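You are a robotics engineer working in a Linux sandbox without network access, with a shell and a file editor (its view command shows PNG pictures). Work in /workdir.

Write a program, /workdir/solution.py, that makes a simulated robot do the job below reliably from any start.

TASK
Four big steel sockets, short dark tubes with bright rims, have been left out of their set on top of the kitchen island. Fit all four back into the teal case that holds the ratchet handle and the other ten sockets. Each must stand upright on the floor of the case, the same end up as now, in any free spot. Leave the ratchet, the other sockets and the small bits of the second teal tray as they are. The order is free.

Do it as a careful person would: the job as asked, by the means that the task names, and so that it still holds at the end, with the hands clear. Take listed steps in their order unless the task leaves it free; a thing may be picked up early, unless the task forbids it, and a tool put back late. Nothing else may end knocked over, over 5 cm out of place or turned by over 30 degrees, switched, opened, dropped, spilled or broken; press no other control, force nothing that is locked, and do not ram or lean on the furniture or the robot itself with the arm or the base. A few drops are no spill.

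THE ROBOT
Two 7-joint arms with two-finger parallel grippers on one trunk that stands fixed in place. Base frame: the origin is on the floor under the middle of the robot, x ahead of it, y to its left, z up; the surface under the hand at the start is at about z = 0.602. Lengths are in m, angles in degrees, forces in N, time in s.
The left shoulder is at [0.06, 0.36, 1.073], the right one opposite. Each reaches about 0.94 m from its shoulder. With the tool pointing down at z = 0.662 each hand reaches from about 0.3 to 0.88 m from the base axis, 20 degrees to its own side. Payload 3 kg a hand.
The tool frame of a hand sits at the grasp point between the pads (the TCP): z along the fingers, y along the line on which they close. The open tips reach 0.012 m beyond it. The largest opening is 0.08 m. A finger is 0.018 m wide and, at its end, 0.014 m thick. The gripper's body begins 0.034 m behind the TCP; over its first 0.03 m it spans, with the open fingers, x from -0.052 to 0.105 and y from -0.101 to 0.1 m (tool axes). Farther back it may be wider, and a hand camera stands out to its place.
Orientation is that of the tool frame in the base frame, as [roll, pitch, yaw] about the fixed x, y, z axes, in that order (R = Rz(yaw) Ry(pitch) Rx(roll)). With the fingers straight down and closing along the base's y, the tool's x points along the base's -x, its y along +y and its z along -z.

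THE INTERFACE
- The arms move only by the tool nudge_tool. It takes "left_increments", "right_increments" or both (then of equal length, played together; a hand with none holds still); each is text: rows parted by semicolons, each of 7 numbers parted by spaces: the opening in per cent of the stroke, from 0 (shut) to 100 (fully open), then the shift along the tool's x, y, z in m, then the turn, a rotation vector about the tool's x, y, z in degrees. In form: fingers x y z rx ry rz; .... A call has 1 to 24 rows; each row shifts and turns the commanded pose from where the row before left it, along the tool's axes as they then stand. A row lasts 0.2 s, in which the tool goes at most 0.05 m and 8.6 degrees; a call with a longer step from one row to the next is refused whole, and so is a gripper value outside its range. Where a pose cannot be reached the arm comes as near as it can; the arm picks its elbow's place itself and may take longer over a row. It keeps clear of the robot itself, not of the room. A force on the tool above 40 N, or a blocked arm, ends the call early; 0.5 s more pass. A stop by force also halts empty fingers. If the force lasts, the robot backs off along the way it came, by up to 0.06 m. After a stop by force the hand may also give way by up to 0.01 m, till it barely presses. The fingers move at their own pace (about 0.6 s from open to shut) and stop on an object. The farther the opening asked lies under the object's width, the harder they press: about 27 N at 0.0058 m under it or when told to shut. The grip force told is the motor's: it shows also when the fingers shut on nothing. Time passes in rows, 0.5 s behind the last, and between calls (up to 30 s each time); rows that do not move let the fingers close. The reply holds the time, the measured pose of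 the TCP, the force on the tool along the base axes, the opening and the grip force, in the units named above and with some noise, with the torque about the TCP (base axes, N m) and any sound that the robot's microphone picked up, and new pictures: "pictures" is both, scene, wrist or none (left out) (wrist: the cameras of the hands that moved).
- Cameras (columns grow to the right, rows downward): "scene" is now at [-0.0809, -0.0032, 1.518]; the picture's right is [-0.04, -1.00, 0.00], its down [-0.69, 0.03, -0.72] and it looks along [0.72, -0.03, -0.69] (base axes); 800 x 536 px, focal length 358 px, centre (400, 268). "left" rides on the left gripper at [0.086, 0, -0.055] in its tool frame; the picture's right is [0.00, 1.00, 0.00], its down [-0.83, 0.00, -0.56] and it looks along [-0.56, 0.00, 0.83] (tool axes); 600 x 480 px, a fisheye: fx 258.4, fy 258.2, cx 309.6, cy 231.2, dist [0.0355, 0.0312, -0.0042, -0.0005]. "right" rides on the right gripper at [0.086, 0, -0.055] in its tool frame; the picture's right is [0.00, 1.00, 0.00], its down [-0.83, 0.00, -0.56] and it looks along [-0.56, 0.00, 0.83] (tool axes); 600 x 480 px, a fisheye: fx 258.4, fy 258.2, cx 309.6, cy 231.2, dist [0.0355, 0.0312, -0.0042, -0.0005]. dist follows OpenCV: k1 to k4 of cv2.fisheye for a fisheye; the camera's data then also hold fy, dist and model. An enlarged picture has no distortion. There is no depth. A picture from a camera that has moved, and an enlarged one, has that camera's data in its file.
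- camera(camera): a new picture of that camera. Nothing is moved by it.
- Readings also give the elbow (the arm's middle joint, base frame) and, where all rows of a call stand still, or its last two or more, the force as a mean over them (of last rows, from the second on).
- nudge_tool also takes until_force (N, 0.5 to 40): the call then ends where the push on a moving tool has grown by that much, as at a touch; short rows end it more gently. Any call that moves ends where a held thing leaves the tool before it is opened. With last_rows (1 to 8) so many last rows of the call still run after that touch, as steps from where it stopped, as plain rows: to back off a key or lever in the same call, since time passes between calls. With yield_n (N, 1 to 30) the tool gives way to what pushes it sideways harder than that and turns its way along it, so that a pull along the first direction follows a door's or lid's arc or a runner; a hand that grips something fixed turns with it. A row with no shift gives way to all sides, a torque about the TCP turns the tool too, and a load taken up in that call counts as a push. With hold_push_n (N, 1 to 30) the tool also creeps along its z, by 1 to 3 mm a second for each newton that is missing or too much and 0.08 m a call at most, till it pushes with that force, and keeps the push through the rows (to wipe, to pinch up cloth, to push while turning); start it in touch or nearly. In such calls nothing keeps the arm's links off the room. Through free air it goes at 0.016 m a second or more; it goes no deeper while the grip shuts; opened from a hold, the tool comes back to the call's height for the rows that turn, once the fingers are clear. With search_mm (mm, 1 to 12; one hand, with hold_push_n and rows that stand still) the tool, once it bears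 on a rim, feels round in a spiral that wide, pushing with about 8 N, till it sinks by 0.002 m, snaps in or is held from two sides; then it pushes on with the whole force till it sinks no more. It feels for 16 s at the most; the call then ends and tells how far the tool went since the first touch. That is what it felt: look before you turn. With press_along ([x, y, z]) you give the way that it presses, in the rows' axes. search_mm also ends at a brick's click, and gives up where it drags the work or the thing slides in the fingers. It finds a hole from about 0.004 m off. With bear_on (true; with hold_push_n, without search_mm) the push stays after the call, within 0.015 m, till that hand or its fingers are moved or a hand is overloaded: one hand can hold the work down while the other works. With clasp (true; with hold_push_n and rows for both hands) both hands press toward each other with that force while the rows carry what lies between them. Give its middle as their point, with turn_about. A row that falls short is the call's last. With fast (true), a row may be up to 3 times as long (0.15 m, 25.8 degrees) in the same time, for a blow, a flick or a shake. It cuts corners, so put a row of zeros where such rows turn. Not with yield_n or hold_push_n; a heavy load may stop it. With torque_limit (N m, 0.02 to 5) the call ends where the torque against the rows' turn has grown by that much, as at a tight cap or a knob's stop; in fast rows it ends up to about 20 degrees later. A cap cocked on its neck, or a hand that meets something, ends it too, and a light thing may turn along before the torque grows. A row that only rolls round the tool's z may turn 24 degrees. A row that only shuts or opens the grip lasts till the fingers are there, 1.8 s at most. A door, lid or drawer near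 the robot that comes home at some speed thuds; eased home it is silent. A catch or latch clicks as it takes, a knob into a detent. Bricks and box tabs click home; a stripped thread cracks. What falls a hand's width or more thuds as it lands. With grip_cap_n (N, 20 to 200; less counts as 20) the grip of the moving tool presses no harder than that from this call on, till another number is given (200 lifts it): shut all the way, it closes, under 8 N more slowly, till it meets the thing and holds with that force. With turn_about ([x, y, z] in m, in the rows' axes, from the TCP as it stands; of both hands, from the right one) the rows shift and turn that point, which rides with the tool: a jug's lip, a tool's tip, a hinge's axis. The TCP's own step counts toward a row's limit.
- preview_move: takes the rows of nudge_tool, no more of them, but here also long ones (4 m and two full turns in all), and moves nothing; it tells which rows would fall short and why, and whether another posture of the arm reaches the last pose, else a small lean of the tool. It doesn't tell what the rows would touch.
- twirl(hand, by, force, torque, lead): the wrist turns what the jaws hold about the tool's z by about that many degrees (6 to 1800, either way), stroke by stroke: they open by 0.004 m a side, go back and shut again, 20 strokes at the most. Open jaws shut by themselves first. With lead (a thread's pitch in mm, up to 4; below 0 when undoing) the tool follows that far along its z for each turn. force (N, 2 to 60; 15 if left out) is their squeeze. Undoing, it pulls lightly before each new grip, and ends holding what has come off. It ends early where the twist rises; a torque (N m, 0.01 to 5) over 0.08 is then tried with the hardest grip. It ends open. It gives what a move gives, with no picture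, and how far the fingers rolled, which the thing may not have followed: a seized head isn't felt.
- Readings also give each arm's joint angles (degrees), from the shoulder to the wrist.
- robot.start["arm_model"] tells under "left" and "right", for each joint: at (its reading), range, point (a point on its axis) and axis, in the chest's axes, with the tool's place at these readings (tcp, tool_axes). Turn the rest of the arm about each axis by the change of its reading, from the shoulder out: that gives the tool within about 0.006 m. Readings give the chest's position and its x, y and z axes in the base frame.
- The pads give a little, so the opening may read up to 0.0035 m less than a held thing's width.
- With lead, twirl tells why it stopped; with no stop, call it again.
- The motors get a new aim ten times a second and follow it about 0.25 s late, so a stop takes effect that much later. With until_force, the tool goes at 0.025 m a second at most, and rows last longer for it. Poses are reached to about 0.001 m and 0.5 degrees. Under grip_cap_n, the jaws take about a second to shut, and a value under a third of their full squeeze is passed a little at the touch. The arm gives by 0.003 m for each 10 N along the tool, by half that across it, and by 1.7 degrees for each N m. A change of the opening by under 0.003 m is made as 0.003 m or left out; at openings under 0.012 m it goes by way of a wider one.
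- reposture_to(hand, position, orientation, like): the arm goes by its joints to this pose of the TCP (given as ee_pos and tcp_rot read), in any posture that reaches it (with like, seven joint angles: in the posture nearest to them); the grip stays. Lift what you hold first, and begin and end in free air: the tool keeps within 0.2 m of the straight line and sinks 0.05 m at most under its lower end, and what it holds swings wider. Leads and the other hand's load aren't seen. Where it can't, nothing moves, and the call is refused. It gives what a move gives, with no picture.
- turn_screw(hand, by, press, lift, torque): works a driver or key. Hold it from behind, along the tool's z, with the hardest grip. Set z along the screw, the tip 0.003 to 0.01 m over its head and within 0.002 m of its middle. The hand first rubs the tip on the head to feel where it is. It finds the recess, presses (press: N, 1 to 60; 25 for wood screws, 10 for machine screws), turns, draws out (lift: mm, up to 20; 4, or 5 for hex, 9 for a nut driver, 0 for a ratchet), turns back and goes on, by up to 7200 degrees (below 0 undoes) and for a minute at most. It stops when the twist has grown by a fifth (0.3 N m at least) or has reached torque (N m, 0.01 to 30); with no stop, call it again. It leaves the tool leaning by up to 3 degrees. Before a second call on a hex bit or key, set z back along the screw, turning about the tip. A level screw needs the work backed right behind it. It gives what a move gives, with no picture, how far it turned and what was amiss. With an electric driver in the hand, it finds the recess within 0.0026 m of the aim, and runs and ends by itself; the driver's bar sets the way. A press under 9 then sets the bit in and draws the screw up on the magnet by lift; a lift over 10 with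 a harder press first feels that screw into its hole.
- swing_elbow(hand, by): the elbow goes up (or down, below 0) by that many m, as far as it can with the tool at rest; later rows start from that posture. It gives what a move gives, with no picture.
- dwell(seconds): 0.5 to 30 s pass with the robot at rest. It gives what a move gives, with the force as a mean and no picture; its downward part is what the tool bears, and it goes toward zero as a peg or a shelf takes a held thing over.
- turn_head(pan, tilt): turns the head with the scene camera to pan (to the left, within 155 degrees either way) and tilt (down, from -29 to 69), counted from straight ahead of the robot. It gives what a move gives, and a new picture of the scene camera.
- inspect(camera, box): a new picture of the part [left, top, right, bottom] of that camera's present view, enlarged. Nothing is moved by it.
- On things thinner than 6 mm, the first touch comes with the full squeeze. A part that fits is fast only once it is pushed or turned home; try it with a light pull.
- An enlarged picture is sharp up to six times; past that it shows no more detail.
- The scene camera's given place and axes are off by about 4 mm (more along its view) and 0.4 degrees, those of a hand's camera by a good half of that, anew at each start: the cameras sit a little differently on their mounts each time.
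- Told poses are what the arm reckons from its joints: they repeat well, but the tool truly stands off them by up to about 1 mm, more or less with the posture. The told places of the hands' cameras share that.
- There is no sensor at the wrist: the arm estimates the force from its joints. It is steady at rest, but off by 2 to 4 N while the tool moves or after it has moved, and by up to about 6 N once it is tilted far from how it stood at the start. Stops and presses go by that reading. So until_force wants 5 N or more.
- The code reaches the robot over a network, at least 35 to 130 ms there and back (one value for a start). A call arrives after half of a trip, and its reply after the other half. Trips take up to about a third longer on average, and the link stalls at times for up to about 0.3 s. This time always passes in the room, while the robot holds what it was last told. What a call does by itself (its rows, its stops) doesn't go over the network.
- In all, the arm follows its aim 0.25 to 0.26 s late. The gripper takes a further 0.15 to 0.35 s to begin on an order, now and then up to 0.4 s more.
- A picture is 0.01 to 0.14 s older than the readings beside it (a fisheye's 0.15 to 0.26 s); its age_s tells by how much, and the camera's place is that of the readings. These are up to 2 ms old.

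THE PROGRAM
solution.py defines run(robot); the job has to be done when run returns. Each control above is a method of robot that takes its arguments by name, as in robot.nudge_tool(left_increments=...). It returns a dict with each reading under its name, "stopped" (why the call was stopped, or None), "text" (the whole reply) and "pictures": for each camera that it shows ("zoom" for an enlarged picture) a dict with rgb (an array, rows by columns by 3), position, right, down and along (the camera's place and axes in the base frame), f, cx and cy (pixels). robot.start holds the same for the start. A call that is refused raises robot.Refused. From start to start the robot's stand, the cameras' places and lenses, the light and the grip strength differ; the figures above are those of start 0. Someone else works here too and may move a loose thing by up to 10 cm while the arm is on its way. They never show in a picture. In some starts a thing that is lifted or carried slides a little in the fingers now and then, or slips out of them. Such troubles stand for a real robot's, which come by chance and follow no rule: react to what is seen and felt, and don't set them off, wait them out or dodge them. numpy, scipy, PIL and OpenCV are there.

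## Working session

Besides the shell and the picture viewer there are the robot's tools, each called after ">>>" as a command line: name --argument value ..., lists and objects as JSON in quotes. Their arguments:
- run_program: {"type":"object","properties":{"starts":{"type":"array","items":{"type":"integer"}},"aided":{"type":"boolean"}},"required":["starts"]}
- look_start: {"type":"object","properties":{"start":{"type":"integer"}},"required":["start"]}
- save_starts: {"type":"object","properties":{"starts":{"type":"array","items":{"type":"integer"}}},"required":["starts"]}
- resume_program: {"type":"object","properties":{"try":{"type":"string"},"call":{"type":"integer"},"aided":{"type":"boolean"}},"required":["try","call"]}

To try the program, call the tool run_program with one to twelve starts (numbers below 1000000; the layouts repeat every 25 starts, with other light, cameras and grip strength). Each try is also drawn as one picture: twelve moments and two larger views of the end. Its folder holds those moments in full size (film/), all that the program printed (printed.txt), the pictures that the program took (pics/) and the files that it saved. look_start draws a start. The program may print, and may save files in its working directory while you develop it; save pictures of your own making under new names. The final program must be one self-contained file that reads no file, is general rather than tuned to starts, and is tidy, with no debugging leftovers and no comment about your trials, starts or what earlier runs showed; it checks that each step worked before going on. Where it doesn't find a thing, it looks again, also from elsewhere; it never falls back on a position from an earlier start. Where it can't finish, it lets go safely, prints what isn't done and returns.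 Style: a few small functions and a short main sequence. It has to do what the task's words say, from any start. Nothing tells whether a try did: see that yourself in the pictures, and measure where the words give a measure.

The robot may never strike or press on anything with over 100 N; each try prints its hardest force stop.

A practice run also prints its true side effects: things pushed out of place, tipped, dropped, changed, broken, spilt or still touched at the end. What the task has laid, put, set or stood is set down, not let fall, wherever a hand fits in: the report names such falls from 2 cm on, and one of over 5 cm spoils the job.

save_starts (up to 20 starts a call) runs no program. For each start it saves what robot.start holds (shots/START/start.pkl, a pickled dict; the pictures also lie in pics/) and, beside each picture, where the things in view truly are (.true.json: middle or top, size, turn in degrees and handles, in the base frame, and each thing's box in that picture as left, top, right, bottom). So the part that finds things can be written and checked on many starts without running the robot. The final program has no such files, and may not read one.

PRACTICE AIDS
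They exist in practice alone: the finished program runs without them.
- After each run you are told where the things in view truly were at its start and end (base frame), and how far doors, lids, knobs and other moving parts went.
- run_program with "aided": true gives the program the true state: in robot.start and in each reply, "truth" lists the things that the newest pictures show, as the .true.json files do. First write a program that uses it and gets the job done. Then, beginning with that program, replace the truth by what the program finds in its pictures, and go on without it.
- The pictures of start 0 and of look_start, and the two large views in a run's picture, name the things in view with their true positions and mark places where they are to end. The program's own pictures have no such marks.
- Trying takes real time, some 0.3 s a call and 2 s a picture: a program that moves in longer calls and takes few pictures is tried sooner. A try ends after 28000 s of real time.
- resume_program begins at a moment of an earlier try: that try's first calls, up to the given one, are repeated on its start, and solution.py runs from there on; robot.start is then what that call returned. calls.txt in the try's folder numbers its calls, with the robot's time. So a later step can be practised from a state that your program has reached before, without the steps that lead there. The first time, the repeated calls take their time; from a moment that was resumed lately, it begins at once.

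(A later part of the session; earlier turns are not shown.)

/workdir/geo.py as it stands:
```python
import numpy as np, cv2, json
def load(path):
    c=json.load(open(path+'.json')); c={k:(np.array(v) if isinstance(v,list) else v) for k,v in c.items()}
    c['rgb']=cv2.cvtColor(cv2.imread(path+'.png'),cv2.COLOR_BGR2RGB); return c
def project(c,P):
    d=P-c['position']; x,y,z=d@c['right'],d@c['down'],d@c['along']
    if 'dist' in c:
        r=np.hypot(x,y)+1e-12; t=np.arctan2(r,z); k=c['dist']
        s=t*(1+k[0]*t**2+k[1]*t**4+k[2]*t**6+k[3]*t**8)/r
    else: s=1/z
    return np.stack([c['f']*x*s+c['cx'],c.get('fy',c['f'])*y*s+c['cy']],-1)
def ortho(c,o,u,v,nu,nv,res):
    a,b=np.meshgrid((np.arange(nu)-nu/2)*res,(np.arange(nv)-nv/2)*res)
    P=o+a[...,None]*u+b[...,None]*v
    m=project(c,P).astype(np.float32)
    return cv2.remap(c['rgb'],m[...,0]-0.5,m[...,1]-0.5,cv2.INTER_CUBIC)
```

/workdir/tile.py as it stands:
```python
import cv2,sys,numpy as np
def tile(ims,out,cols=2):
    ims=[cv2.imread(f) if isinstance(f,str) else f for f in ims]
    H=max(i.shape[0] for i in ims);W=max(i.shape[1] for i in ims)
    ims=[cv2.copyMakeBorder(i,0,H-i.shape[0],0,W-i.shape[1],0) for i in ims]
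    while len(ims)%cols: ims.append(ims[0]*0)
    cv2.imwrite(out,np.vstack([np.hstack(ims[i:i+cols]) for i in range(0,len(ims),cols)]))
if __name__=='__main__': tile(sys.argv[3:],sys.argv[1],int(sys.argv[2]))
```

View /workdir/a.png

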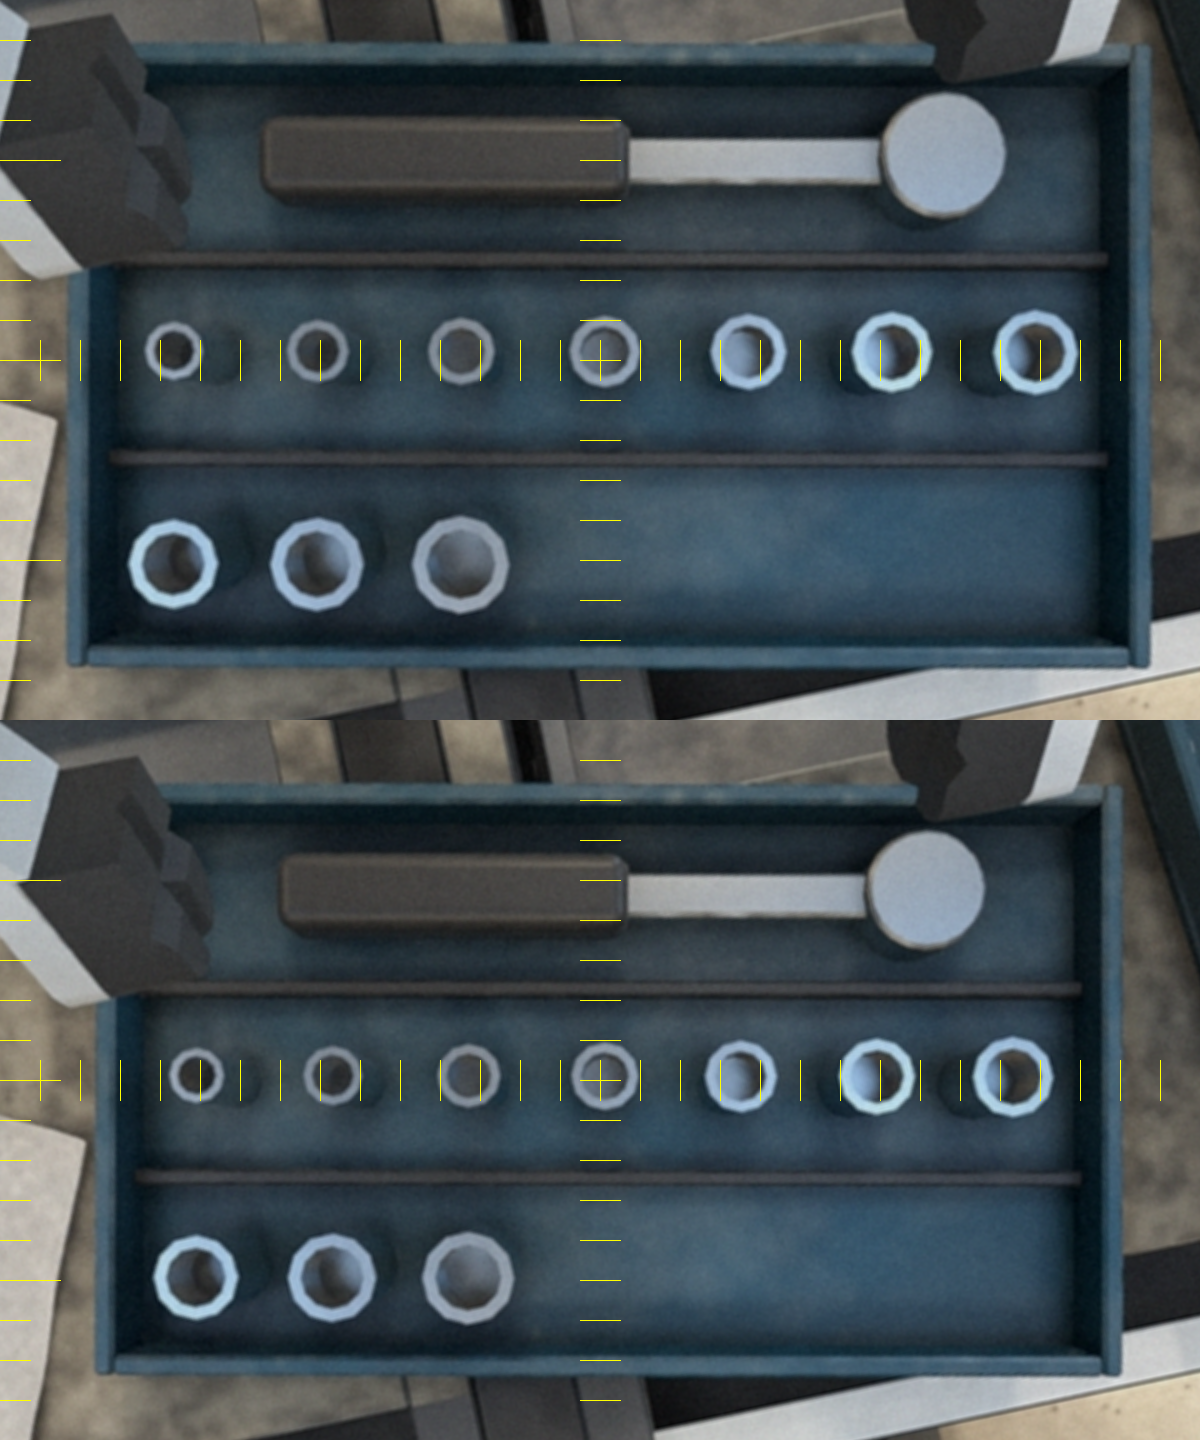

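```bash
cd /workdir; cat > solution.py <<'E'
import numpy as np, pickle
from scipy.spatial.transform import Rotation as Rot
def attitude(yaw,pitch=0): return Rot.from_euler('ZY',[yaw,pitch+180],degrees=True)
class Arm:
    def __init__(s,robot,h):
        s.robot=robot;s.h=h;s.r=robot.start;s.g=100;s.yaw=0;s.pitch=0
    def pose(s): return np.array(s.r[s.h+'_ee_pos']), Rot.from_euler('xyz',s.r[s.h+'_tcp_rot'],degrees=True)
    def go(s,p=None,yaw=None,pitch=0,g=None,step=0.04,still=0,**kw):
        p0,R0=s.pose()
        p=p0 if p is None else np.array(p); yaw=s.yaw if yaw is None else yaw
        if g is not None: s.g=g
        n=int(max(1,np.ceil(np.linalg.norm(p-p0)/step),np.ceil(np.hypot(yaw-s.yaw,pitch-s.pitch)/7.5)))
        rows=[];Rc=R0
        for i in range(1,n+1):
            Rn=attitude(s.yaw+(yaw-s.yaw)*i/n,s.pitch+(pitch-s.pitch)*i/n)
            rows.append(' '.join(f'{v:.5f}' for v in [s.g,*Rc.inv().apply((p-p0)/n),*(Rc.inv()*Rn).as_rotvec(degrees=True)]))
            Rc=Rn
        rows+=[f'{s.g} 0 0 0 0 0 0']*still
        s.yaw,s.pitch=yaw,pitch
        for k in range(0,len(rows),24):
            r=s.r=s.robot.nudge_tool(**{s.h+'_increments':';'.join(rows[k:k+24])},**(kw if k+24>=len(rows) else {}))
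        return r
def truth(r): 
    t=r['truth']
    t=t['things'] if isinstance(t,dict) else t
    return {x['name']:x for x in t}
def rel(r,n):
    t=truth(r).get(n)
    if t is None: return None
    return ((np.array(t['centre'])-r['left_ee_pos'])*1000).round().astype(int).tolist(),t['tilt']
def run(robot):
    T=truth(robot.start);D={}
    def keep(name,r): D[name]=dict(r); return r
    L=Arm(robot,'left');Rr=Arm(robot,'right')
    Rr.go([0.45,-0.42,1.22]);L.go([0.45,0.42,1.22])
    keep('scene',robot.turn_head(pan=0,tilt=50))
    c=T['inside of the socket set case'];a=np.radians(c['yaw']);u=np.array([np.cos(a),np.sin(a),0]);v=np.array([-np.sin(a),np.cos(a),0])
    mid=np.array(c['top'])+[0.0,0.11,0.026]
    for k,(yaw,pitch,h,back) in enumerate([(0,20,0.36,0.03),(0,34,0.24,0.03),(0,0,0.2,0.1),(-90,17,0.24,0.03),(-180,34,0.24,0.03),(-180,0,0.2,0.1)]):
        R=attitude(yaw,pitch)
        cam=mid+[0,0,h]-back*np.array([np.cos(np.radians(yaw)),np.sin(np.radians(yaw)),0])
        p=cam-R.apply([0.086,0,-0.055])
        r=keep(f'v{k}',L.go(p,yaw,pitch,still=2,pictures='wrist'))
        if r['stopped'] or np.linalg.norm(p-r['left_ee_pos'])>0.003: print('view',k,r['stopped'],p,r['left_ee_pos'])
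    out=[]
    for i,n in enumerate(['sixteen','seventeen','eighteen','nineteen']):
        n+=' mm socket'
        p=np.array(T[n]['centre']);zg=0.943
        for k in range(3):
            r=keep(f'hover{i}_{k}',L.go([p[0],p[1],0.995],-96,g=44,still=2,pictures='wrist'))
            t=truth(r).get(n)
            if t is None: print('LOST',n);break
            if np.linalg.norm(np.array(t['centre'])-p)<0.002: break
            print('MOVED',n,p,t['centre']);p=np.array(t['centre'])
        if t is None: continue
        L.go([p[0],p[1],zg],step=0.02,until_force=8)
        r=L.go(g=0)
        q=np.array(c['top'])+u*0.08+v*0.048
        for tag,w,yaw in (('lift',p,-96),('carry',q,12),('back',p,-96)):
            r=L.go([w[0],w[1],zg+0.033],yaw,step=0.025,**({'pictures':'wrist','still':1} if tag!='lift' else {}))
            if tag!='lift':
                keep(f'{tag}{i}',r);x=rel(r,n)
                if x is None or abs(x[0][0])>1 or abs(x[0][1])>1 or abs(x[0][2]+8)>1 or x[1]>1: print(n,tag,x,r['time_s'])
            if r['stopped']: break
        if r['stopped']:
            print(n,tag,r['time_s'],r['stopped'],r['left_ee_pos'])
            r=keep(f'drop{i}',L.go(np.array(r['left_ee_pos'])+[0,0,0.06],g=100,still=3,pictures='wrist'));print(truth(r).get(n));continue
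        r=L.go([p[0],p[1],zg-0.004],step=0.02,until_force=5);out.append(r['left_ee_pos'][2])
        L.go(g=42)
        r=L.go([p[0],p[1],1.0],step=0.02)
    print(out)
    pickle.dump(D,open('data.pkl','wb'))
E
```

```text
(no output)
```

>>> run_program --starts '[7,8,9,10,12,13,14,15,16,17,36,24]' --aided true

```text
start 7: the program ran to its end; ended at 98 s after 46 calls; force stops 0; side effects: none; picture: runs/006_start7/film.png
truly, at the start (base frame, m): nineteen mm socket middle [0.3, 0.15, 0.935], turned 90.0 degrees; inside of the socket set case top [0.35, -0.047, 0.922], turned 102.0 degrees; eighteen mm socket middle [0.36, 0.15, 0.935], turned 90.0 degrees; seventeen mm socket middle [0.42, 0.22, 0.935], turned 90.0 degrees; sixteen mm socket middle [0.35, 0.2, 0.935], turned 90.0 degrees; white packing foam block middle [0.37, 0.428, 0.942]; white trim strip middle [0.605, -0.135, 0.922], turned 90.0 degrees; ratchet handle middle [0.396, -0.032, 0.931], turned 102.0 degrees; star driver bit middle [0.471, 0.234, 0.926], turned 174.0 degrees; eight mm socket middle [0.357, -0.081, 0.935], turned 102.0 degrees; seven mm socket middle [0.364, -0.113, 0.935], turned 102.0 degrees; nine mm socket middle [0.35, -0.048, 0.935], turned 102.0 degrees; countersink middle [0.368, 0.236, 0.93], turned 156.0 degrees; six mm socket middle [0.371, -0.145, 0.935], turned 102.0 degrees; ten mm socket middle [0.343, -0.016, 0.935], turned 102.0 degrees; socket set case middle [0.35, -0.047, 0.928], turned 102.0 degrees
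truly, at the end (base frame, m): nineteen mm socket middle [0.299, 0.15, 0.935], turned 90.0 degrees; inside of the socket set case top [0.35, -0.047, 0.922], turned 102.0 degrees; eighteen mm socket middle [0.36, 0.15, 0.935], turned 90.0 degrees; seventeen mm socket middle [0.447, 0.205, 0.935], turned 93.0 degrees; sixteen mm socket middle [0.351, 0.2, 0.935], turned 90.0 degrees; countersink middle [0.325, 0.178, 0.93], turned -173.0 degrees; countersink middle [0.312, 0.236, 0.93], turned 134.0 degrees; twelve mm socket middle [0.33, 0.049, 0.935], turned 102.0 degrees; bit tray middle [0.395, 0.188, 0.927], turned 174.0 degrees; countersink middle [0.368, 0.236, 0.93], turned 156.0 degrees; star driver bit middle [0.401, 0.183, 0.926], turned 159.0 degrees; cross driver bit middle [0.422, 0.15, 0.926], turned 172.0 degrees; eleven mm socket middle [0.336, 0.016, 0.935], turned 102.0 degrees; ten mm socket middle [0.343, -0.016, 0.935], turned 102.0 degrees; star driver bit middle [0.48, 0.171, 0.926], turned -134.0 degrees; star driver bit middle [0.471, 0.234, 0.926], turned 174.0 degrees
MOVED seventeen mm socket [0.42  0.22  0.935] [0.447, 0.206, 0.935]
[0.9434, 0.9434, 0.9428, 0.9431]

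start 8: the program ran to its end; ended at 98 s after 46 calls; force stops 0; side effects: none; picture: runs/006_start8/film.png
truly, at the start (base frame, m): nineteen mm socket middle [0.3, 0.1, 0.935], turned 90.0 degrees; inside of the socket set case top [0.35, -0.097, 0.922], turned 102.0 degrees; eighteen mm socket middle [0.36, 0.1, 0.935], turned 90.0 degrees; seventeen mm socket middle [0.42, 0.17, 0.935], turned 90.0 degrees; sixteen mm socket middle [0.35, 0.15, 0.935], turned 90.0 degrees; ratchet handle middle [0.396, -0.082, 0.931], turned 102.0 degrees; ten mm socket middle [0.343, -0.066, 0.935], turned 102.0 degrees; eleven mm socket middle [0.336, -0.034, 0.935], turned 102.0 degrees; nine mm socket middle [0.35, -0.098, 0.935], turned 102.0 degrees; twelve mm socket middle [0.33, -0.001, 0.935], turned 102.0 degrees; eight mm socket middle [0.357, -0.131, 0.935], turned 102.0 degrees; cross driver bit middle [0.422, 0.1, 0.926], turned 172.0 degrees; socket set case middle [0.35, -0.097, 0.928], turned 102.0 degrees; star driver bit middle [0.48, 0.121, 0.926], turned -134.0 degrees; seven mm socket middle [0.364, -0.163, 0.935], turned 102.0 degrees; six mm socket middle [0.371, -0.195, 0.935], turned 102.0 degrees
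truly, at the end (base frame, m): nineteen mm socket middle [0.301, 0.1, 0.935], turned 90.0 degrees; inside of the socket set case top [0.35, -0.097, 0.922], turned 102.0 degrees; eighteen mm socket middle [0.36, 0.1, 0.935], turned 90.0 degrees; seventeen mm socket middle [0.465, 0.139, 0.935], turned 93.0 degrees; sixteen mm socket middle [0.351, 0.15, 0.935], turned 90.0 degrees; countersink middle [0.325, 0.128, 0.93], turned -173.0 degrees; countersink middle [0.312, 0.186, 0.93], turned 134.0 degrees; twelve mm socket middle [0.33, -0.001, 0.935], turned 102.0 degrees; bit tray middle [0.395, 0.138, 0.927], turned 174.0 degrees; countersink middle [0.368, 0.186, 0.93], turned 156.0 degrees; star driver bit middle [0.401, 0.133, 0.926], turned 159.0 degrees; cross driver bit middle [0.422, 0.1, 0.926], turned 172.0 degrees; eleven mm socket middle [0.336, -0.034, 0.935], turned 102.0 degrees; ten mm socket middle [0.343, -0.066, 0.935], turned 102.0 degrees; star driver bit middle [0.48, 0.121, 0.926], turned -134.0 degrees; star driver bit middle [0.471, 0.184, 0.926], turned 174.0 degrees
MOVED seventeen mm socket [0.42  0.17  0.935] [0.464, 0.139, 0.935]
[0.9429, 0.9432, 0.9432, 0.9432]

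start 9: the program ran to its end; ended at 88 s after 41 calls; force stops 0; side effects: none; picture: runs/006_start9/film.png
truly, at the start (base frame, m): nineteen mm socket middle [0.35, 0.1, 0.935], turned 90.0 degrees; inside of the socket set case top [0.4, -0.097, 0.922], turned 102.0 degrees; eighteen mm socket middle [0.41, 0.1, 0.935], turned 90.0 degrees; seventeen mm socket middle [0.47, 0.17, 0.935], turned 90.0 degrees; sixteen mm socket middle [0.4, 0.15, 0.935], turned 90.0 degrees; white trim strip middle [0.655, -0.184, 0.922], turned 90.0 degrees; white packing foam block middle [0.42, 0.378, 0.942]; star driver bit middle [0.521, 0.185, 0.926], turned 174.0 degrees; countersink middle [0.418, 0.186, 0.93], turned 156.0 degrees; star driver bit middle [0.451, 0.133, 0.926], turned 159.0 degrees; bit tray middle [0.445, 0.138, 0.927], turned 174.0 degrees; star driver bit middle [0.53, 0.121, 0.926], turned -134.0 degrees; countersink middle [0.362, 0.186, 0.93], turned 134.0 degrees; cross driver bit middle [0.472, 0.1, 0.926], turned 172.0 degrees; countersink middle [0.375, 0.128, 0.93], turned -173.0 degrees; ratchet handle middle [0.446, -0.082, 0.931], turned 102.0 degrees
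truly, at the end (base frame, m): nineteen mm socket middle [0.349, 0.1, 0.935], turned 90.0 degrees; inside of the socket set case top [0.4, -0.097, 0.922], turned 102.0 degrees; eighteen mm socket middle [0.41, 0.1, 0.935], turned 98.0 degrees; seventeen mm socket middle [0.47, 0.17, 0.935], turned 90.0 degrees; sixteen mm socket middle [0.398, 0.149, 0.935], turned 101.0 degrees; countersink middle [0.375, 0.128, 0.93], turned -173.0 degrees; countersink middle [0.362, 0.186, 0.93], turned 134.0 degrees; twelve mm socket middle [0.38, -0.001, 0.935], turned 102.0 degrees; bit tray middle [0.445, 0.138, 0.927], turned 174.0 degrees; countersink middle [0.418, 0.186, 0.93], turned 156.0 degrees; star driver bit middle [0.451, 0.133, 0.926], turned 159.0 degrees; cross driver bit middle [0.472, 0.1, 0.926], turned 172.0 degrees; eleven mm socket middle [0.386, -0.034, 0.935], turned 102.0 degrees; ten mm socket middle [0.393, -0.066, 0.935], turned 102.0 degrees; star driver bit middle [0.53, 0.121, 0.926], turned -134.0 degrees; star driver bit middle [0.521, 0.185, 0.926], turned 174.0 degrees
sixteen mm socket lift 30.2 stopped in row 2 (left hand): the held thing left the tool; the commanded pose is now the measured one [0.4011, 0.1495, 0.9768]
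{'name': 'sixteen mm socket', 'centre': [0.397, 0.149, 0.935], 'size': [0.023, 0.023, 0.026], 'yaw': 101.0, 'tilt': 0, 'foot_top_z': [0.922, 0.948]}
[0.943, 0.9445, 0.9433]

start 10: the program ran to its end; ended at 99 s after 45 calls; force stops 0; side effects: none; picture: runs/006_start10/film.png
truly, at the start (base frame, m): nineteen mm socket middle [0.3, 0.15, 0.935], turned 90.0 degrees; inside of the socket set case top [0.35, -0.047, 0.922], turned 102.0 degrees; eighteen mm socket middle [0.36, 0.15, 0.935], turned 90.0 degrees; seventeen mm socket middle [0.42, 0.22, 0.935], turned 90.0 degrees; sixteen mm socket middle [0.35, 0.2, 0.935], turned 90.0 degrees; white packing foam block middle [0.37, 0.428, 0.942]; star driver bit middle [0.471, 0.235, 0.926], turned 174.0 degrees; countersink middle [0.368, 0.236, 0.93], turned 156.0 degrees; cup hinge middle [0.386, 0.638, 0.926], turned 86.0 degrees; ratchet handle middle [0.396, -0.032, 0.931], turned 102.0 degrees; countersink middle [0.312, 0.236, 0.93], turned 134.0 degrees; cup hinge middle [0.31, 0.628, 0.926], turned 94.0 degrees; eight mm socket middle [0.357, -0.08, 0.935], turned 102.0 degrees; seven mm socket middle [0.364, -0.113, 0.935], turned 102.0 degrees; nine mm socket middle [0.35, -0.048, 0.935], turned 102.0 degrees; six mm socket middle [0.371, -0.145, 0.935], turned 102.0 degrees
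truly, at the end (base frame, m): nineteen mm socket middle [0.301, 0.15, 0.935], turned 91.0 degrees; inside of the socket set case top [0.35, -0.047, 0.922], turned 102.0 degrees; eighteen mm socket middle [0.36, 0.15, 0.935], turned 90.0 degrees; seventeen mm socket middle [0.421, 0.22, 0.935], turned 90.0 degrees; sixteen mm socket middle [0.35, 0.2, 0.935], turned 90.0 degrees; countersink middle [0.325, 0.178, 0.93], turned -173.0 degrees; countersink middle [0.312, 0.236, 0.93], turned 134.0 degrees; twelve mm socket middle [0.33, 0.049, 0.935], turned 102.0 degrees; bit tray middle [0.395, 0.188, 0.927], turned 174.0 degrees; countersink middle [0.368, 0.236, 0.93], turned 156.0 degrees; star driver bit middle [0.401, 0.183, 0.926], turned 159.0 degrees; cross driver bit middle [0.422, 0.15, 0.926], turned 172.0 degrees; eleven mm socket middle [0.336, 0.016, 0.935], turned 102.0 degrees; ten mm socket middle [0.343, -0.016, 0.935], turned 102.0 degrees; star driver bit middle [0.48, 0.171, 0.926], turned -134.0 degrees; star driver bit middle [0.471, 0.235, 0.926], turned 174.0 degrees
[0.9436, 0.9437, 0.9431, 0.9436]

start 12: the program crashed; ended at 72 s after 33 calls; force stops 0; side effects: eighteen mm socket was let fall 4 cm into its place; picture: runs/006_start12/film.png
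truly, at the start (base frame, m): nineteen mm socket middle [0.35, 0.1, 0.935], turned 90.0 degrees; inside of the socket set case top [0.4, -0.097, 0.922], turned 102.0 degrees; eighteen mm socket middle [0.41, 0.1, 0.935], turned 90.0 degrees; seventeen mm socket middle [0.47, 0.17, 0.935], turned 90.0 degrees; sixteen mm socket middle [0.4, 0.15, 0.935], turned 90.0 degrees; white trim strip middle [0.655, -0.184, 0.922], turned 90.0 degrees; white packing foam block middle [0.42, 0.378, 0.942]; countersink middle [0.418, 0.186, 0.93], turned 156.0 degrees; ratchet handle middle [0.446, -0.082, 0.931], turned 102.0 degrees; star driver bit middle [0.521, 0.185, 0.926], turned 174.0 degrees; countersink middle [0.362, 0.186, 0.93], turned 134.0 degrees; star driver bit middle [0.451, 0.133, 0.926], turned 159.0 degrees; bit tray middle [0.445, 0.138, 0.927], turned 174.0 degrees; eight mm socket middle [0.407, -0.13, 0.935], turned 102.0 degrees; nine mm socket middle [0.4, -0.098, 0.935], turned 102.0 degrees; seven mm socket middle [0.414, -0.163, 0.935], turned 102.0 degrees
truly, at the end (base frame, m): nineteen mm socket middle [0.35, 0.1, 0.935], turned 90.0 degrees; inside of the socket set case top [0.4, -0.097, 0.922], turned 102.0 degrees; eighteen mm socket middle [0.385, 0.056, 0.93], turned 138.0 degrees; seventeen mm socket middle [0.47, 0.171, 0.935], turned 96.0 degrees; sixteen mm socket middle [0.4, 0.15, 0.935], turned 90.0 degrees; twelve mm socket middle [0.38, -0.001, 0.935], turned 102.0 degrees; eleven mm socket middle [0.387, -0.034, 0.935], turned 102.0 degrees; countersink middle [0.375, 0.128, 0.93], turned -173.0 degrees; ten mm socket middle [0.393, -0.066, 0.935], turned 102.0 degrees; cross driver bit middle [0.472, 0.101, 0.926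], turned 171.0 degrees; star driver bit middle [0.451, 0.133, 0.926], turned 159.0 degrees; bit tray middle [0.445, 0.138, 0.927], turned 174.0 degrees; nine mm socket middle [0.4, -0.098, 0.935], turned 102.0 degrees; socket set case middle [0.4, -0.097, 0.928], turned 102.0 degrees; ratchet handle middle [0.446, -0.082, 0.931], turned 102.0 degrees; countersink middle [0.362, 0.186, 0.93], turned 134.0 degrees
eighteen mm socket carry ([10, 17, -47], 0) 71.4
eighteen mm socket carry 71.4 stopped in row 8 (left hand): the held thing left the tool; the commanded pose is now the measured one [0.3749, 0.039, 0.9767]
Traceback (most recent call last):
  File "solution.py", line 67, in run
    r=keep(f'drop{i}',L.go(np.array(r['left_ee_pos'])+[0,0,0.06],g=100,still=3,pictures='wrist'));print(truth(r).get(n));continue
                      ~~~~^^^^^^^^^^^^^^^^^^^^^^^^^^^^^^^^^^^^^^^^^^^^^^^^^^^^^^^^^^^^^^^^^^^^^^
  File "solution.py", line 21, in go
    r=s.r=s.robot.nudge_tool(**{s.h+'_increments':';'.join(rows[k:k+24])},**(kw if k+24>=len(rows) else {}))
          ~~~~~~~~~~~~~~~~~~^^^^^^^^^^^^^^^^^^^^^^^^^^^^^^^^^^^^^^^^^^^^^^^^^^^^^^^^^^^^^^^^^^^^^^^^^^^^^^^^
Refused: row 1 steps farther than a row can; nothing moved

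start 13: the program ran to its end; ended at 98 s after 46 calls; force stops 0; side effects: none; picture: runs/006_start13/film.png
truly, at the start (base frame, m): nineteen mm socket middle [0.3, 0.15, 0.935], turned 90.0 degrees; inside of the socket set case top [0.35, -0.047, 0.922], turned 102.0 degrees; eighteen mm socket middle [0.36, 0.15, 0.935], turned 90.0 degrees; seventeen mm socket middle [0.42, 0.22, 0.935], turned 90.0 degrees; sixteen mm socket middle [0.35, 0.2, 0.935], turned 90.0 degrees; white packing foam block middle [0.37, 0.428, 0.942]; white trim strip middle [0.605, -0.135, 0.922], turned 90.0 degrees; star driver bit middle [0.471, 0.234, 0.926], turned 174.0 degrees; countersink middle [0.368, 0.236, 0.93], turned 156.0 degrees; ratchet handle middle [0.396, -0.032, 0.931], turned 102.0 degrees; cup hinge middle [0.386, 0.638, 0.926], turned 86.0 degrees; seven mm socket middle [0.364, -0.113, 0.935], turned 102.0 degrees; six mm socket middle [0.371, -0.145, 0.935], turned 102.0 degrees; eight mm socket middle [0.357, -0.081, 0.935], turned 102.0 degrees; countersink middle [0.312, 0.236, 0.93], turned 134.0 degrees; nine mm socket middle [0.35, -0.048, 0.935], turned 102.0 degrees
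truly, at the end (base frame, m): nineteen mm socket middle [0.3, 0.151, 0.935], turned 94.0 degrees; inside of the socket set case top [0.35, -0.047, 0.922], turned 102.0 degrees; eighteen mm socket middle [0.359, 0.149, 0.935], turned 95.0 degrees; seventeen mm socket middle [0.449, 0.21, 0.935], turned 98.0 degrees; sixteen mm socket middle [0.35, 0.2, 0.935], turned 98.0 degrees; countersink middle [0.325, 0.178, 0.93], turned -173.0 degrees; countersink middle [0.312, 0.236, 0.93], turned 134.0 degrees; twelve mm socket middle [0.33, 0.049, 0.935], turned 102.0 degrees; bit tray middle [0.395, 0.188, 0.927], turned 174.0 degrees; countersink middle [0.368, 0.236, 0.93], turned 156.0 degrees; star driver bit middle [0.401, 0.183, 0.926], turned 159.0 degrees; cross driver bit middle [0.422, 0.15, 0.926], turned 172.0 degrees; eleven mm socket middle [0.336, 0.016, 0.935], turned 102.0 degrees; ten mm socket middle [0.343, -0.016, 0.935], turned 102.0 degrees; star driver bit middle [0.48, 0.171, 0.926], turned -134.0 degrees; star driver bit middle [0.471, 0.234, 0.926], turned 174.0 degrees
sixteen mm socket back ([-1, 0, -10], 0) 36.6
MOVED seventeen mm socket [0.42  0.22  0.935] [0.449, 0.21, 0.935]
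seventeen mm socket back ([-1, 1, -11], 0) 56.2
[0.9449, 0.946, 0.9429, 0.943]

start 14: the program ran to its end; ended at 101 s after 45 calls; force stops 0; side effects: none; picture: runs/006_start14/film.png
truly, at the start (base frame, m): nineteen mm socket middle [0.3, 0.1, 0.935], turned 90.0 degrees; inside of the socket set case top [0.35, -0.097, 0.922], turned 102.0 degrees; eighteen mm socket middle [0.36, 0.1, 0.935], turned 90.0 degrees; seventeen mm socket middle [0.42, 0.17, 0.935], turned 90.0 degrees; sixteen mm socket middle [0.35, 0.15, 0.935], turned 90.0 degrees; white packing foam block middle [0.37, 0.378, 0.942]; ratchet handle middle [0.396, -0.082, 0.931], turned 102.0 degrees; star driver bit middle [0.471, 0.184, 0.926], turned 174.0 degrees; cup hinge middle [0.386, 0.588, 0.926], turned 86.0 degrees; white trim strip middle [0.605, -0.185, 0.922], turned 90.0 degrees; countersink middle [0.368, 0.186, 0.93], turned 156.0 degrees; star driver bit middle [0.48, 0.121, 0.926], turned -134.0 degrees; nine mm socket middle [0.35, -0.098, 0.935], turned 102.0 degrees; ten mm socket middle [0.343, -0.066, 0.935], turned 102.0 degrees; eight mm socket middle [0.357, -0.131, 0.935], turned 102.0 degrees; cross driver bit middle [0.422, 0.1, 0.926], turned 172.0 degrees
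truly, at the end (base frame, m): nineteen mm socket middle [0.3, 0.1, 0.935], turned 90.0 degrees; inside of the socket set case top [0.35, -0.097, 0.922], turned 102.0 degrees; eighteen mm socket middle [0.361, 0.099, 0.935], turned 91.0 degrees; seventeen mm socket middle [0.42, 0.17, 0.935], turned 90.0 degrees; sixteen mm socket middle [0.35, 0.15, 0.935], turned 90.0 degrees; countersink middle [0.325, 0.128, 0.93], turned -173.0 degrees; countersink middle [0.312, 0.186, 0.93], turned 134.0 degrees; twelve mm socket middle [0.33, -0.001, 0.935], turned 102.0 degrees; bit tray middle [0.395, 0.138, 0.927], turned 174.0 degrees; countersink middle [0.368, 0.186, 0.93], turned 156.0 degrees; star driver bit middle [0.401, 0.133, 0.926], turned 159.0 degrees; cross driver bit middle [0.422, 0.1, 0.926], turned 172.0 degrees; eleven mm socket middle [0.336, -0.034, 0.935], turned 102.0 degrees; ten mm socket middle [0.343, -0.066, 0.935], turned 102.0 degrees; star driver bit middle [0.48, 0.121, 0.926], turned -134.0 degrees; star driver bit middle [0.471, 0.184, 0.926], turned 174.0 degrees
eighteen mm socket carry ([2, 1, -8], 0) 73.1
[0.9431, 0.9433, 0.943, 0.943]

start 15: the program ran to its end; ended at 99 s after 45 calls; force stops 0; side effects: none; picture: runs/006_start15/film.png
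truly, at the start (base frame, m): nineteen mm socket middle [0.3, 0.15, 0.935], turned 90.0 degrees; inside of the socket set case top [0.35, -0.047, 0.922], turned 102.0 degrees; eighteen mm socket middle [0.36, 0.15, 0.935], turned 90.0 degrees; seventeen mm socket middle [0.42, 0.22, 0.935], turned 90.0 degrees; sixteen mm socket middle [0.35, 0.2, 0.935], turned 90.0 degrees; white packing foam block middle [0.37, 0.428, 0.942]; ratchet handle middle [0.396, -0.032, 0.931], turned 102.0 degrees; white trim strip middle [0.605, -0.135, 0.922], turned 90.0 degrees; star driver bit middle [0.471, 0.234, 0.926], turned 174.0 degrees; eight mm socket middle [0.357, -0.081, 0.935], turned 102.0 degrees; nine mm socket middle [0.35, -0.048, 0.935], turned 102.0 degrees; seven mm socket middle [0.364, -0.113, 0.935], turned 102.0 degrees; ten mm socket middle [0.343, -0.016, 0.935], turned 102.0 degrees; six mm socket middle [0.371, -0.145, 0.935], turned 102.0 degrees; socket set case middle [0.35, -0.047, 0.928], turned 102.0 degrees; countersink middle [0.368, 0.236, 0.93], turned 156.0 degrees
truly, at the end (base frame, m): nineteen mm socket middle [0.3, 0.15, 0.935], turned 90.0 degrees; inside of the socket set case top [0.35, -0.047, 0.922], turned 102.0 degrees; eighteen mm socket middle [0.36, 0.15, 0.935], turned 90.0 degrees; seventeen mm socket middle [0.421, 0.22, 0.935], turned 91.0 degrees; sixteen mm socket middle [0.351, 0.201, 0.935], turned 91.0 degrees; countersink middle [0.325, 0.178, 0.93], turned -173.0 degrees; countersink middle [0.312, 0.236, 0.93], turned 134.0 degrees; twelve mm socket middle [0.33, 0.049, 0.935], turned 102.0 degrees; bit tray middle [0.395, 0.188, 0.927], turned 174.0 degrees; countersink middle [0.368, 0.236, 0.93], turned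 156.0 degrees; star driver bit middle [0.401, 0.183, 0.926], turned 159.0 degrees; cross driver bit middle [0.422, 0.15, 0.926], turned 172.0 degrees; eleven mm socket middle [0.336, 0.016, 0.935], turned 102.0 degrees; ten mm socket middle [0.343, -0.016, 0.935], turned 102.0 degrees; star driver bit middle [0.48, 0.171, 0.926], turned -134.0 degrees; star driver bit middle [0.471, 0.234, 0.926], turned 174.0 degrees
[0.9433, 0.9432, 0.9431, 0.9425]

start 16: the program ran to its end; ended at 101 s after 45 calls; force stops 0; side effects: none; picture: runs/006_start16/film.png
truly, at the start (base frame, m): nineteen mm socket middle [0.3, 0.1, 0.935], turned 90.0 degrees; inside of the socket set case top [0.35, -0.097, 0.922], turned 102.0 degrees; eighteen mm socket middle [0.36, 0.1, 0.935], turned 90.0 degrees; seventeen mm socket middle [0.42, 0.17, 0.935], turned 90.0 degrees; sixteen mm socket middle [0.35, 0.15, 0.935], turned 90.0 degrees; white trim strip middle [0.605, -0.185, 0.922], turned 90.0 degrees; white packing foam block middle [0.37, 0.378, 0.942]; star driver bit middle [0.471, 0.184, 0.926], turned 174.0 degrees; countersink middle [0.368, 0.186, 0.93], turned 156.0 degrees; star driver bit middle [0.48, 0.121, 0.926], turned -134.0 degrees; star driver bit middle [0.401, 0.133, 0.926], turned 159.0 degrees; bit tray middle [0.395, 0.138, 0.927], turned 174.0 degrees; countersink middle [0.312, 0.186, 0.93], turned 134.0 degrees; cross driver bit middle [0.422, 0.1, 0.926], turned 172.0 degrees; countersink middle [0.325, 0.128, 0.93], turned -173.0 degrees; ratchet handle middle [0.396, -0.082, 0.931], turned 102.0 degrees
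truly, at the end (base frame, m): nineteen mm socket middle [0.3, 0.1, 0.935], turned 90.0 degrees; inside of the socket set case top [0.35, -0.097, 0.922], turned 102.0 degrees; eighteen mm socket middle [0.36, 0.099, 0.935], turned 90.0 degrees; seventeen mm socket middle [0.452, 0.127, 0.935], turned 90.0 degrees; sixteen mm socket middle [0.35, 0.149, 0.935], turned 90.0 degrees; countersink middle [0.325, 0.128, 0.93], turned -173.0 degrees; countersink middle [0.312, 0.186, 0.93], turned 134.0 degrees; twelve mm socket middle [0.33, -0.001, 0.935], turned 102.0 degrees; bit tray middle [0.395, 0.138, 0.927], turned 174.0 degrees; countersink middle [0.368, 0.186, 0.93], turned 156.0 degrees; star driver bit middle [0.401, 0.133, 0.926], turned 159.0 degrees; cross driver bit middle [0.422, 0.1, 0.926], turned 172.0 degrees; eleven mm socket middle [0.336, -0.034, 0.935], turned 102.0 degrees; ten mm socket middle [0.343, -0.066, 0.935], turned 102.0 degrees; star driver bit middle [0.48, 0.121, 0.926], turned -134.0 degrees; star driver bit middle [0.471, 0.184, 0.926], turned 174.0 degrees
[0.943, 0.9429, 0.9433, 0.9431]

start 17: the program crashed; ended at 87 s after 42 calls; force stops 0; side effects: nineteen mm socket was let fall 4 cm into its place; picture: runs/006_start17/film.png
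truly, at the start (base frame, m): nineteen mm socket middle [0.3, 0.1, 0.935], turned 90.0 degrees; inside of the socket set case top [0.35, -0.097, 0.922], turned 102.0 degrees; eighteen mm socket middle [0.36, 0.1, 0.935], turned 90.0 degrees; seventeen mm socket middle [0.42, 0.17, 0.935], turned 90.0 degrees; sixteen mm socket middle [0.35, 0.15, 0.935], turned 90.0 degrees; white trim strip middle [0.605, -0.185, 0.922], turned 90.0 degrees; white packing foam block middle [0.37, 0.378, 0.942]; ratchet handle middle [0.396, -0.082, 0.931], turned 102.0 degrees; star driver bit middle [0.471, 0.184, 0.926], turned 174.0 degrees; six mm socket middle [0.371, -0.195, 0.935], turned 102.0 degrees; seven mm socket middle [0.364, -0.163, 0.935], turned 102.0 degrees; eight mm socket middle [0.357, -0.131, 0.935], turned 102.0 degrees; countersink middle [0.368, 0.186, 0.93], turned 156.0 degrees; nine mm socket middle [0.35, -0.098, 0.935], turned 102.0 degrees; socket set case middle [0.35, -0.097, 0.928], turned 102.0 degrees; ten mm socket middle [0.343, -0.066, 0.935], turned 102.0 degrees
truly, at the end (base frame, m): nineteen mm socket middle [0.288, 0.042, 0.93], turned 146.0 degrees; inside of the socket set case top [0.35, -0.097, 0.922], turned 102.0 degrees; eighteen mm socket middle [0.36, 0.1, 0.935], turned 90.0 degrees; seventeen mm socket middle [0.42, 0.17, 0.935], turned 99.0 degrees; sixteen mm socket middle [0.35, 0.149, 0.935], turned 90.0 degrees; twelve mm socket middle [0.33, -0.001, 0.935], turned 102.0 degrees; eleven mm socket middle [0.336, -0.034, 0.935], turned 102.0 degrees; countersink middle [0.325, 0.128, 0.93], turned -173.0 degrees; ten mm socket middle [0.343, -0.066, 0.935], turned 102.0 degrees; nine mm socket middle [0.35, -0.098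, 0.935], turned 102.0 degrees; socket set case middle [0.35, -0.097, 0.928], turned 102.0 degrees; cross driver bit middle [0.422, 0.1, 0.926], turned 172.0 degrees; bit tray middle [0.395, 0.138, 0.927], turned 174.0 degrees; star driver bit middle [0.401, 0.133, 0.926], turned 159.0 degrees; countersink middle [0.312, 0.186, 0.93], turned 134.0 degrees; ratchet handle middle [0.396, -0.082, 0.931], turned 102.0 degrees
seventeen mm socket back ([0, 0, -14], 0) 54.9
nineteen mm socket carry ([-4, 11, -46], 0) 86.4
nineteen mm socket carry 86.4 stopped in row 9 (left hand): the held thing left the tool; the commanded pose is now the measured one [0.2918, 0.0308, 0.9761]
Traceback (most recent call last):
  File "solution.py", line 67, in run
    r=keep(f'drop{i}',L.go(np.array(r['left_ee_pos'])+[0,0,0.06],g=100,still=3,pictures='wrist'));print(truth(r).get(n));continue
                      ~~~~^^^^^^^^^^^^^^^^^^^^^^^^^^^^^^^^^^^^^^^^^^^^^^^^^^^^^^^^^^^^^^^^^^^^^^
  File "solution.py", line 21, in go
    r=s.r=s.robot.nudge_tool(**{s.h+'_increments':';'.join(rows[k:k+24])},**(kw if k+24>=len(rows) else {}))
          ~~~~~~~~~~~~~~~~~~^^^^^^^^^^^^^^^^^^^^^^^^^^^^^^^^^^^^^^^^^^^^^^^^^^^^^^^^^^^^^^^^^^^^^^^^^^^^^^^^
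Refused: row 1 steps farther than a row can; nothing moved

start 36: the program ran to its end; ended at 97 s after 45 calls; force stops 0; side effects: none; picture: runs/006_start36/film.png
truly, at the start (base frame, m): nineteen mm socket middle [0.45, 0.05, 0.935], turned 90.0 degrees; inside of the socket set case top [0.5, -0.147, 0.922], turned 102.0 degrees; eighteen mm socket middle [0.51, 0.05, 0.935], turned 90.0 degrees; seventeen mm socket middle [0.57, 0.12, 0.935], turned 90.0 degrees; sixteen mm socket middle [0.5, 0.1, 0.935], turned 90.0 degrees; white packing foam block middle [0.52, 0.328, 0.942]; eight mm socket middle [0.507, -0.181, 0.935], turned 102.0 degrees; ratchet handle middle [0.546, -0.132, 0.931], turned 102.0 degrees; nine mm socket middle [0.5, -0.148, 0.935], turned 102.0 degrees; seven mm socket middle [0.514, -0.213, 0.935], turned 102.0 degrees; ten mm socket middle [0.493, -0.116, 0.935], turned 102.0 degrees; six mm socket middle [0.521, -0.245, 0.935], turned 102.0 degrees; fifteen mm socket middle [0.459, -0.191, 0.935], turned 102.0 degrees; socket set case middle [0.5, -0.147, 0.928], turned 102.0 degrees; fourteen mm socket middle [0.466, -0.223, 0.935], turned 102.0 degrees; eleven mm socket middle [0.486, -0.084, 0.935], turned 102.0 degrees
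truly, at the end (base frame, m): nineteen mm socket middle [0.45, 0.049, 0.935], turned 90.0 degrees; inside of the socket set case top [0.5, -0.147, 0.922], turned 102.0 degrees; eighteen mm socket middle [0.51, 0.049, 0.935], turned 90.0 degrees; seventeen mm socket middle [0.569, 0.118, 0.935], turned 90.0 degrees; sixteen mm socket middle [0.5, 0.099, 0.935], turned 90.0 degrees; countersink middle [0.475, 0.078, 0.93], turned -173.0 degrees; countersink middle [0.462, 0.136, 0.93], turned 134.0 degrees; twelve mm socket middle [0.48, -0.051, 0.935], turned 102.0 degrees; bit tray middle [0.545, 0.088, 0.927], turned 174.0 degrees; countersink middle [0.518, 0.136, 0.93], turned 156.0 degrees; star driver bit middle [0.551, 0.083, 0.926], turned 159.0 degrees; cross driver bit middle [0.572, 0.05, 0.926], turned 172.0 degrees; eleven mm socket middle [0.486, -0.084, 0.935], turned 102.0 degrees; ten mm socket middle [0.493, -0.116, 0.935], turned 102.0 degrees; star driver bit middle [0.63, 0.071, 0.926], turned -134.0 degrees; star driver bit middle [0.621, 0.134, 0.926], turned 174.0 degrees
[0.9431, 0.9428, 0.9429, 0.9422]

start 24: the program ran to its end; ended at 99 s after 45 calls; force stops 0; side effects: none; picture: runs/006_start24/film.png
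truly, at the start (base frame, m): nineteen mm socket middle [0.3, 0.1, 0.935], turned 90.0 degrees; inside of the socket set case top [0.35, -0.097, 0.922], turned 102.0 degrees; eighteen mm socket middle [0.36, 0.1, 0.935], turned 90.0 degrees; seventeen mm socket middle [0.42, 0.17, 0.935], turned 90.0 degrees; sixteen mm socket middle [0.35, 0.15, 0.935], turned 90.0 degrees; eleven mm socket middle [0.336, -0.034, 0.935], turned 102.0 degrees; ten mm socket middle [0.343, -0.066, 0.935], turned 102.0 degrees; twelve mm socket middle [0.33, -0.001, 0.935], turned 102.0 degrees; nine mm socket middle [0.35, -0.098, 0.935], turned 102.0 degrees; ratchet handle middle [0.396, -0.082, 0.931], turned 102.0 degrees; eight mm socket middle [0.357, -0.131, 0.935], turned 102.0 degrees; socket set case middle [0.35, -0.097, 0.928], turned 102.0 degrees; fifteen mm socket middle [0.309, -0.141, 0.935], turned 102.0 degrees; seven mm socket middle [0.364, -0.163, 0.935], turned 102.0 degrees; fourteen mm socket middle [0.316, -0.173, 0.935], turned 102.0 degrees; six mm socket middle [0.371, -0.195, 0.935], turned 102.0 degrees
truly, at the end (base frame, m): nineteen mm socket middle [0.3, 0.1, 0.935], turned 90.0 degrees; inside of the socket set case top [0.35, -0.097, 0.922], turned 102.0 degrees; eighteen mm socket middle [0.36, 0.099, 0.935], turned 90.0 degrees; seventeen mm socket middle [0.42, 0.17, 0.935], turned 90.0 degrees; sixteen mm socket middle [0.35, 0.151, 0.935], turned 90.0 degrees; countersink middle [0.325, 0.128, 0.93], turned -173.0 degrees; countersink middle [0.312, 0.186, 0.93], turned 134.0 degrees; twelve mm socket middle [0.33, -0.001, 0.935], turned 102.0 degrees; bit tray middle [0.395, 0.138, 0.927], turned 174.0 degrees; countersink middle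 [0.368, 0.186, 0.93], turned 156.0 degrees; star driver bit middle [0.401, 0.133, 0.926], turned 159.0 degrees; cross driver bit middle [0.422, 0.1, 0.926], turned 172.0 degrees; eleven mm socket middle [0.336, -0.034, 0.935], turned 102.0 degrees; ten mm socket middle [0.343, -0.066, 0.935], turned 102.0 degrees; star driver bit middle [0.48, 0.121, 0.926], turned -134.0 degrees; star driver bit middle [0.471, 0.184, 0.926], turned 174.0 degrees
[0.9433, 0.9432, 0.9433, 0.943]
```

```bash
cd /workdir; cat > data.py <<'E'
import pickle,glob,numpy as np
STARTS=[7,8,9,10,13,14,15,16,36,24]
def get(s): return pickle.load(open(f'runs/006_start{s}/data.pkl','rb'))
def things(r):
    t=r['truth']; return t['things'] if isinstance(t,dict) else t
E
python3 - <<'E'
from data import *
from geo import *
from tile import tile
D=get(9)
print(D.keys())
tile([D[k]['pictures']['left'][ 'rgb'][...,::-1] for k in('v0','v1','v2','v3','v4','v5','hover0_0','drop0','carry2')],'b.png',3)
print(D['drop0']['text'][-600:])
ims=[]
for s in STARTS[:8]:
    D=get(s);c=[t for t in things(D['v1']) if t['name'].startswith('inside')][0]['top']
    ims.append(ortho(D['v1']['pictures']['left'],np.array([c[0],c[1]+0.1,0.948]),np.array([0,1,0]),np.array([1,0,0]),800,400,0.0007)[...,::-1])
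tile(ims,'a.png',2)
E
```

```text
dict_keys(['scene', 'v0', 'v1', 'v2', 'v3', 'v4', 'v5', 'hover0_0', 'drop0', 'hover1_0', 'carry1', 'back1', 'hover2_0', 'carry2', 'back2', 'hover3_0', 'carry3', 'back3'])
1, -23.5, 7.4, 148.1, 3.6, 55.5, -67.0]
left_elbow: [0.0091, 0.3711, 1.3951]
right_ee_pos: [0.4519, -0.4194, 1.2198]
right_tcp_rot: [-180.0, 0.0, -180.0]
right_contact_force: [1.0, 0.7, 0.1]
right_mean force: [1.0, 0.93, 0.21]
right_torque: [-0.18, 0.06, 0.13]
right_width: 0.08
right_gripper_force: 0.0
right_joint angles: [1.1, -29.6, -7.5, 125.9, -3.7, 83.5, -5.0]
right_elbow: [-0.025, -0.3721, 1.388]
left joints allow a turn about the tool's z of: [190.0, -230.0]
chest position: [-0.0, 0.0002, 1.0731]
chest axes: [[1.0, 0.0, 0.0], [0.0, 1.0, 0.0], [0.0, 0.0, 1.0]]
head pan, tilt: [0.0, 50.1]
```

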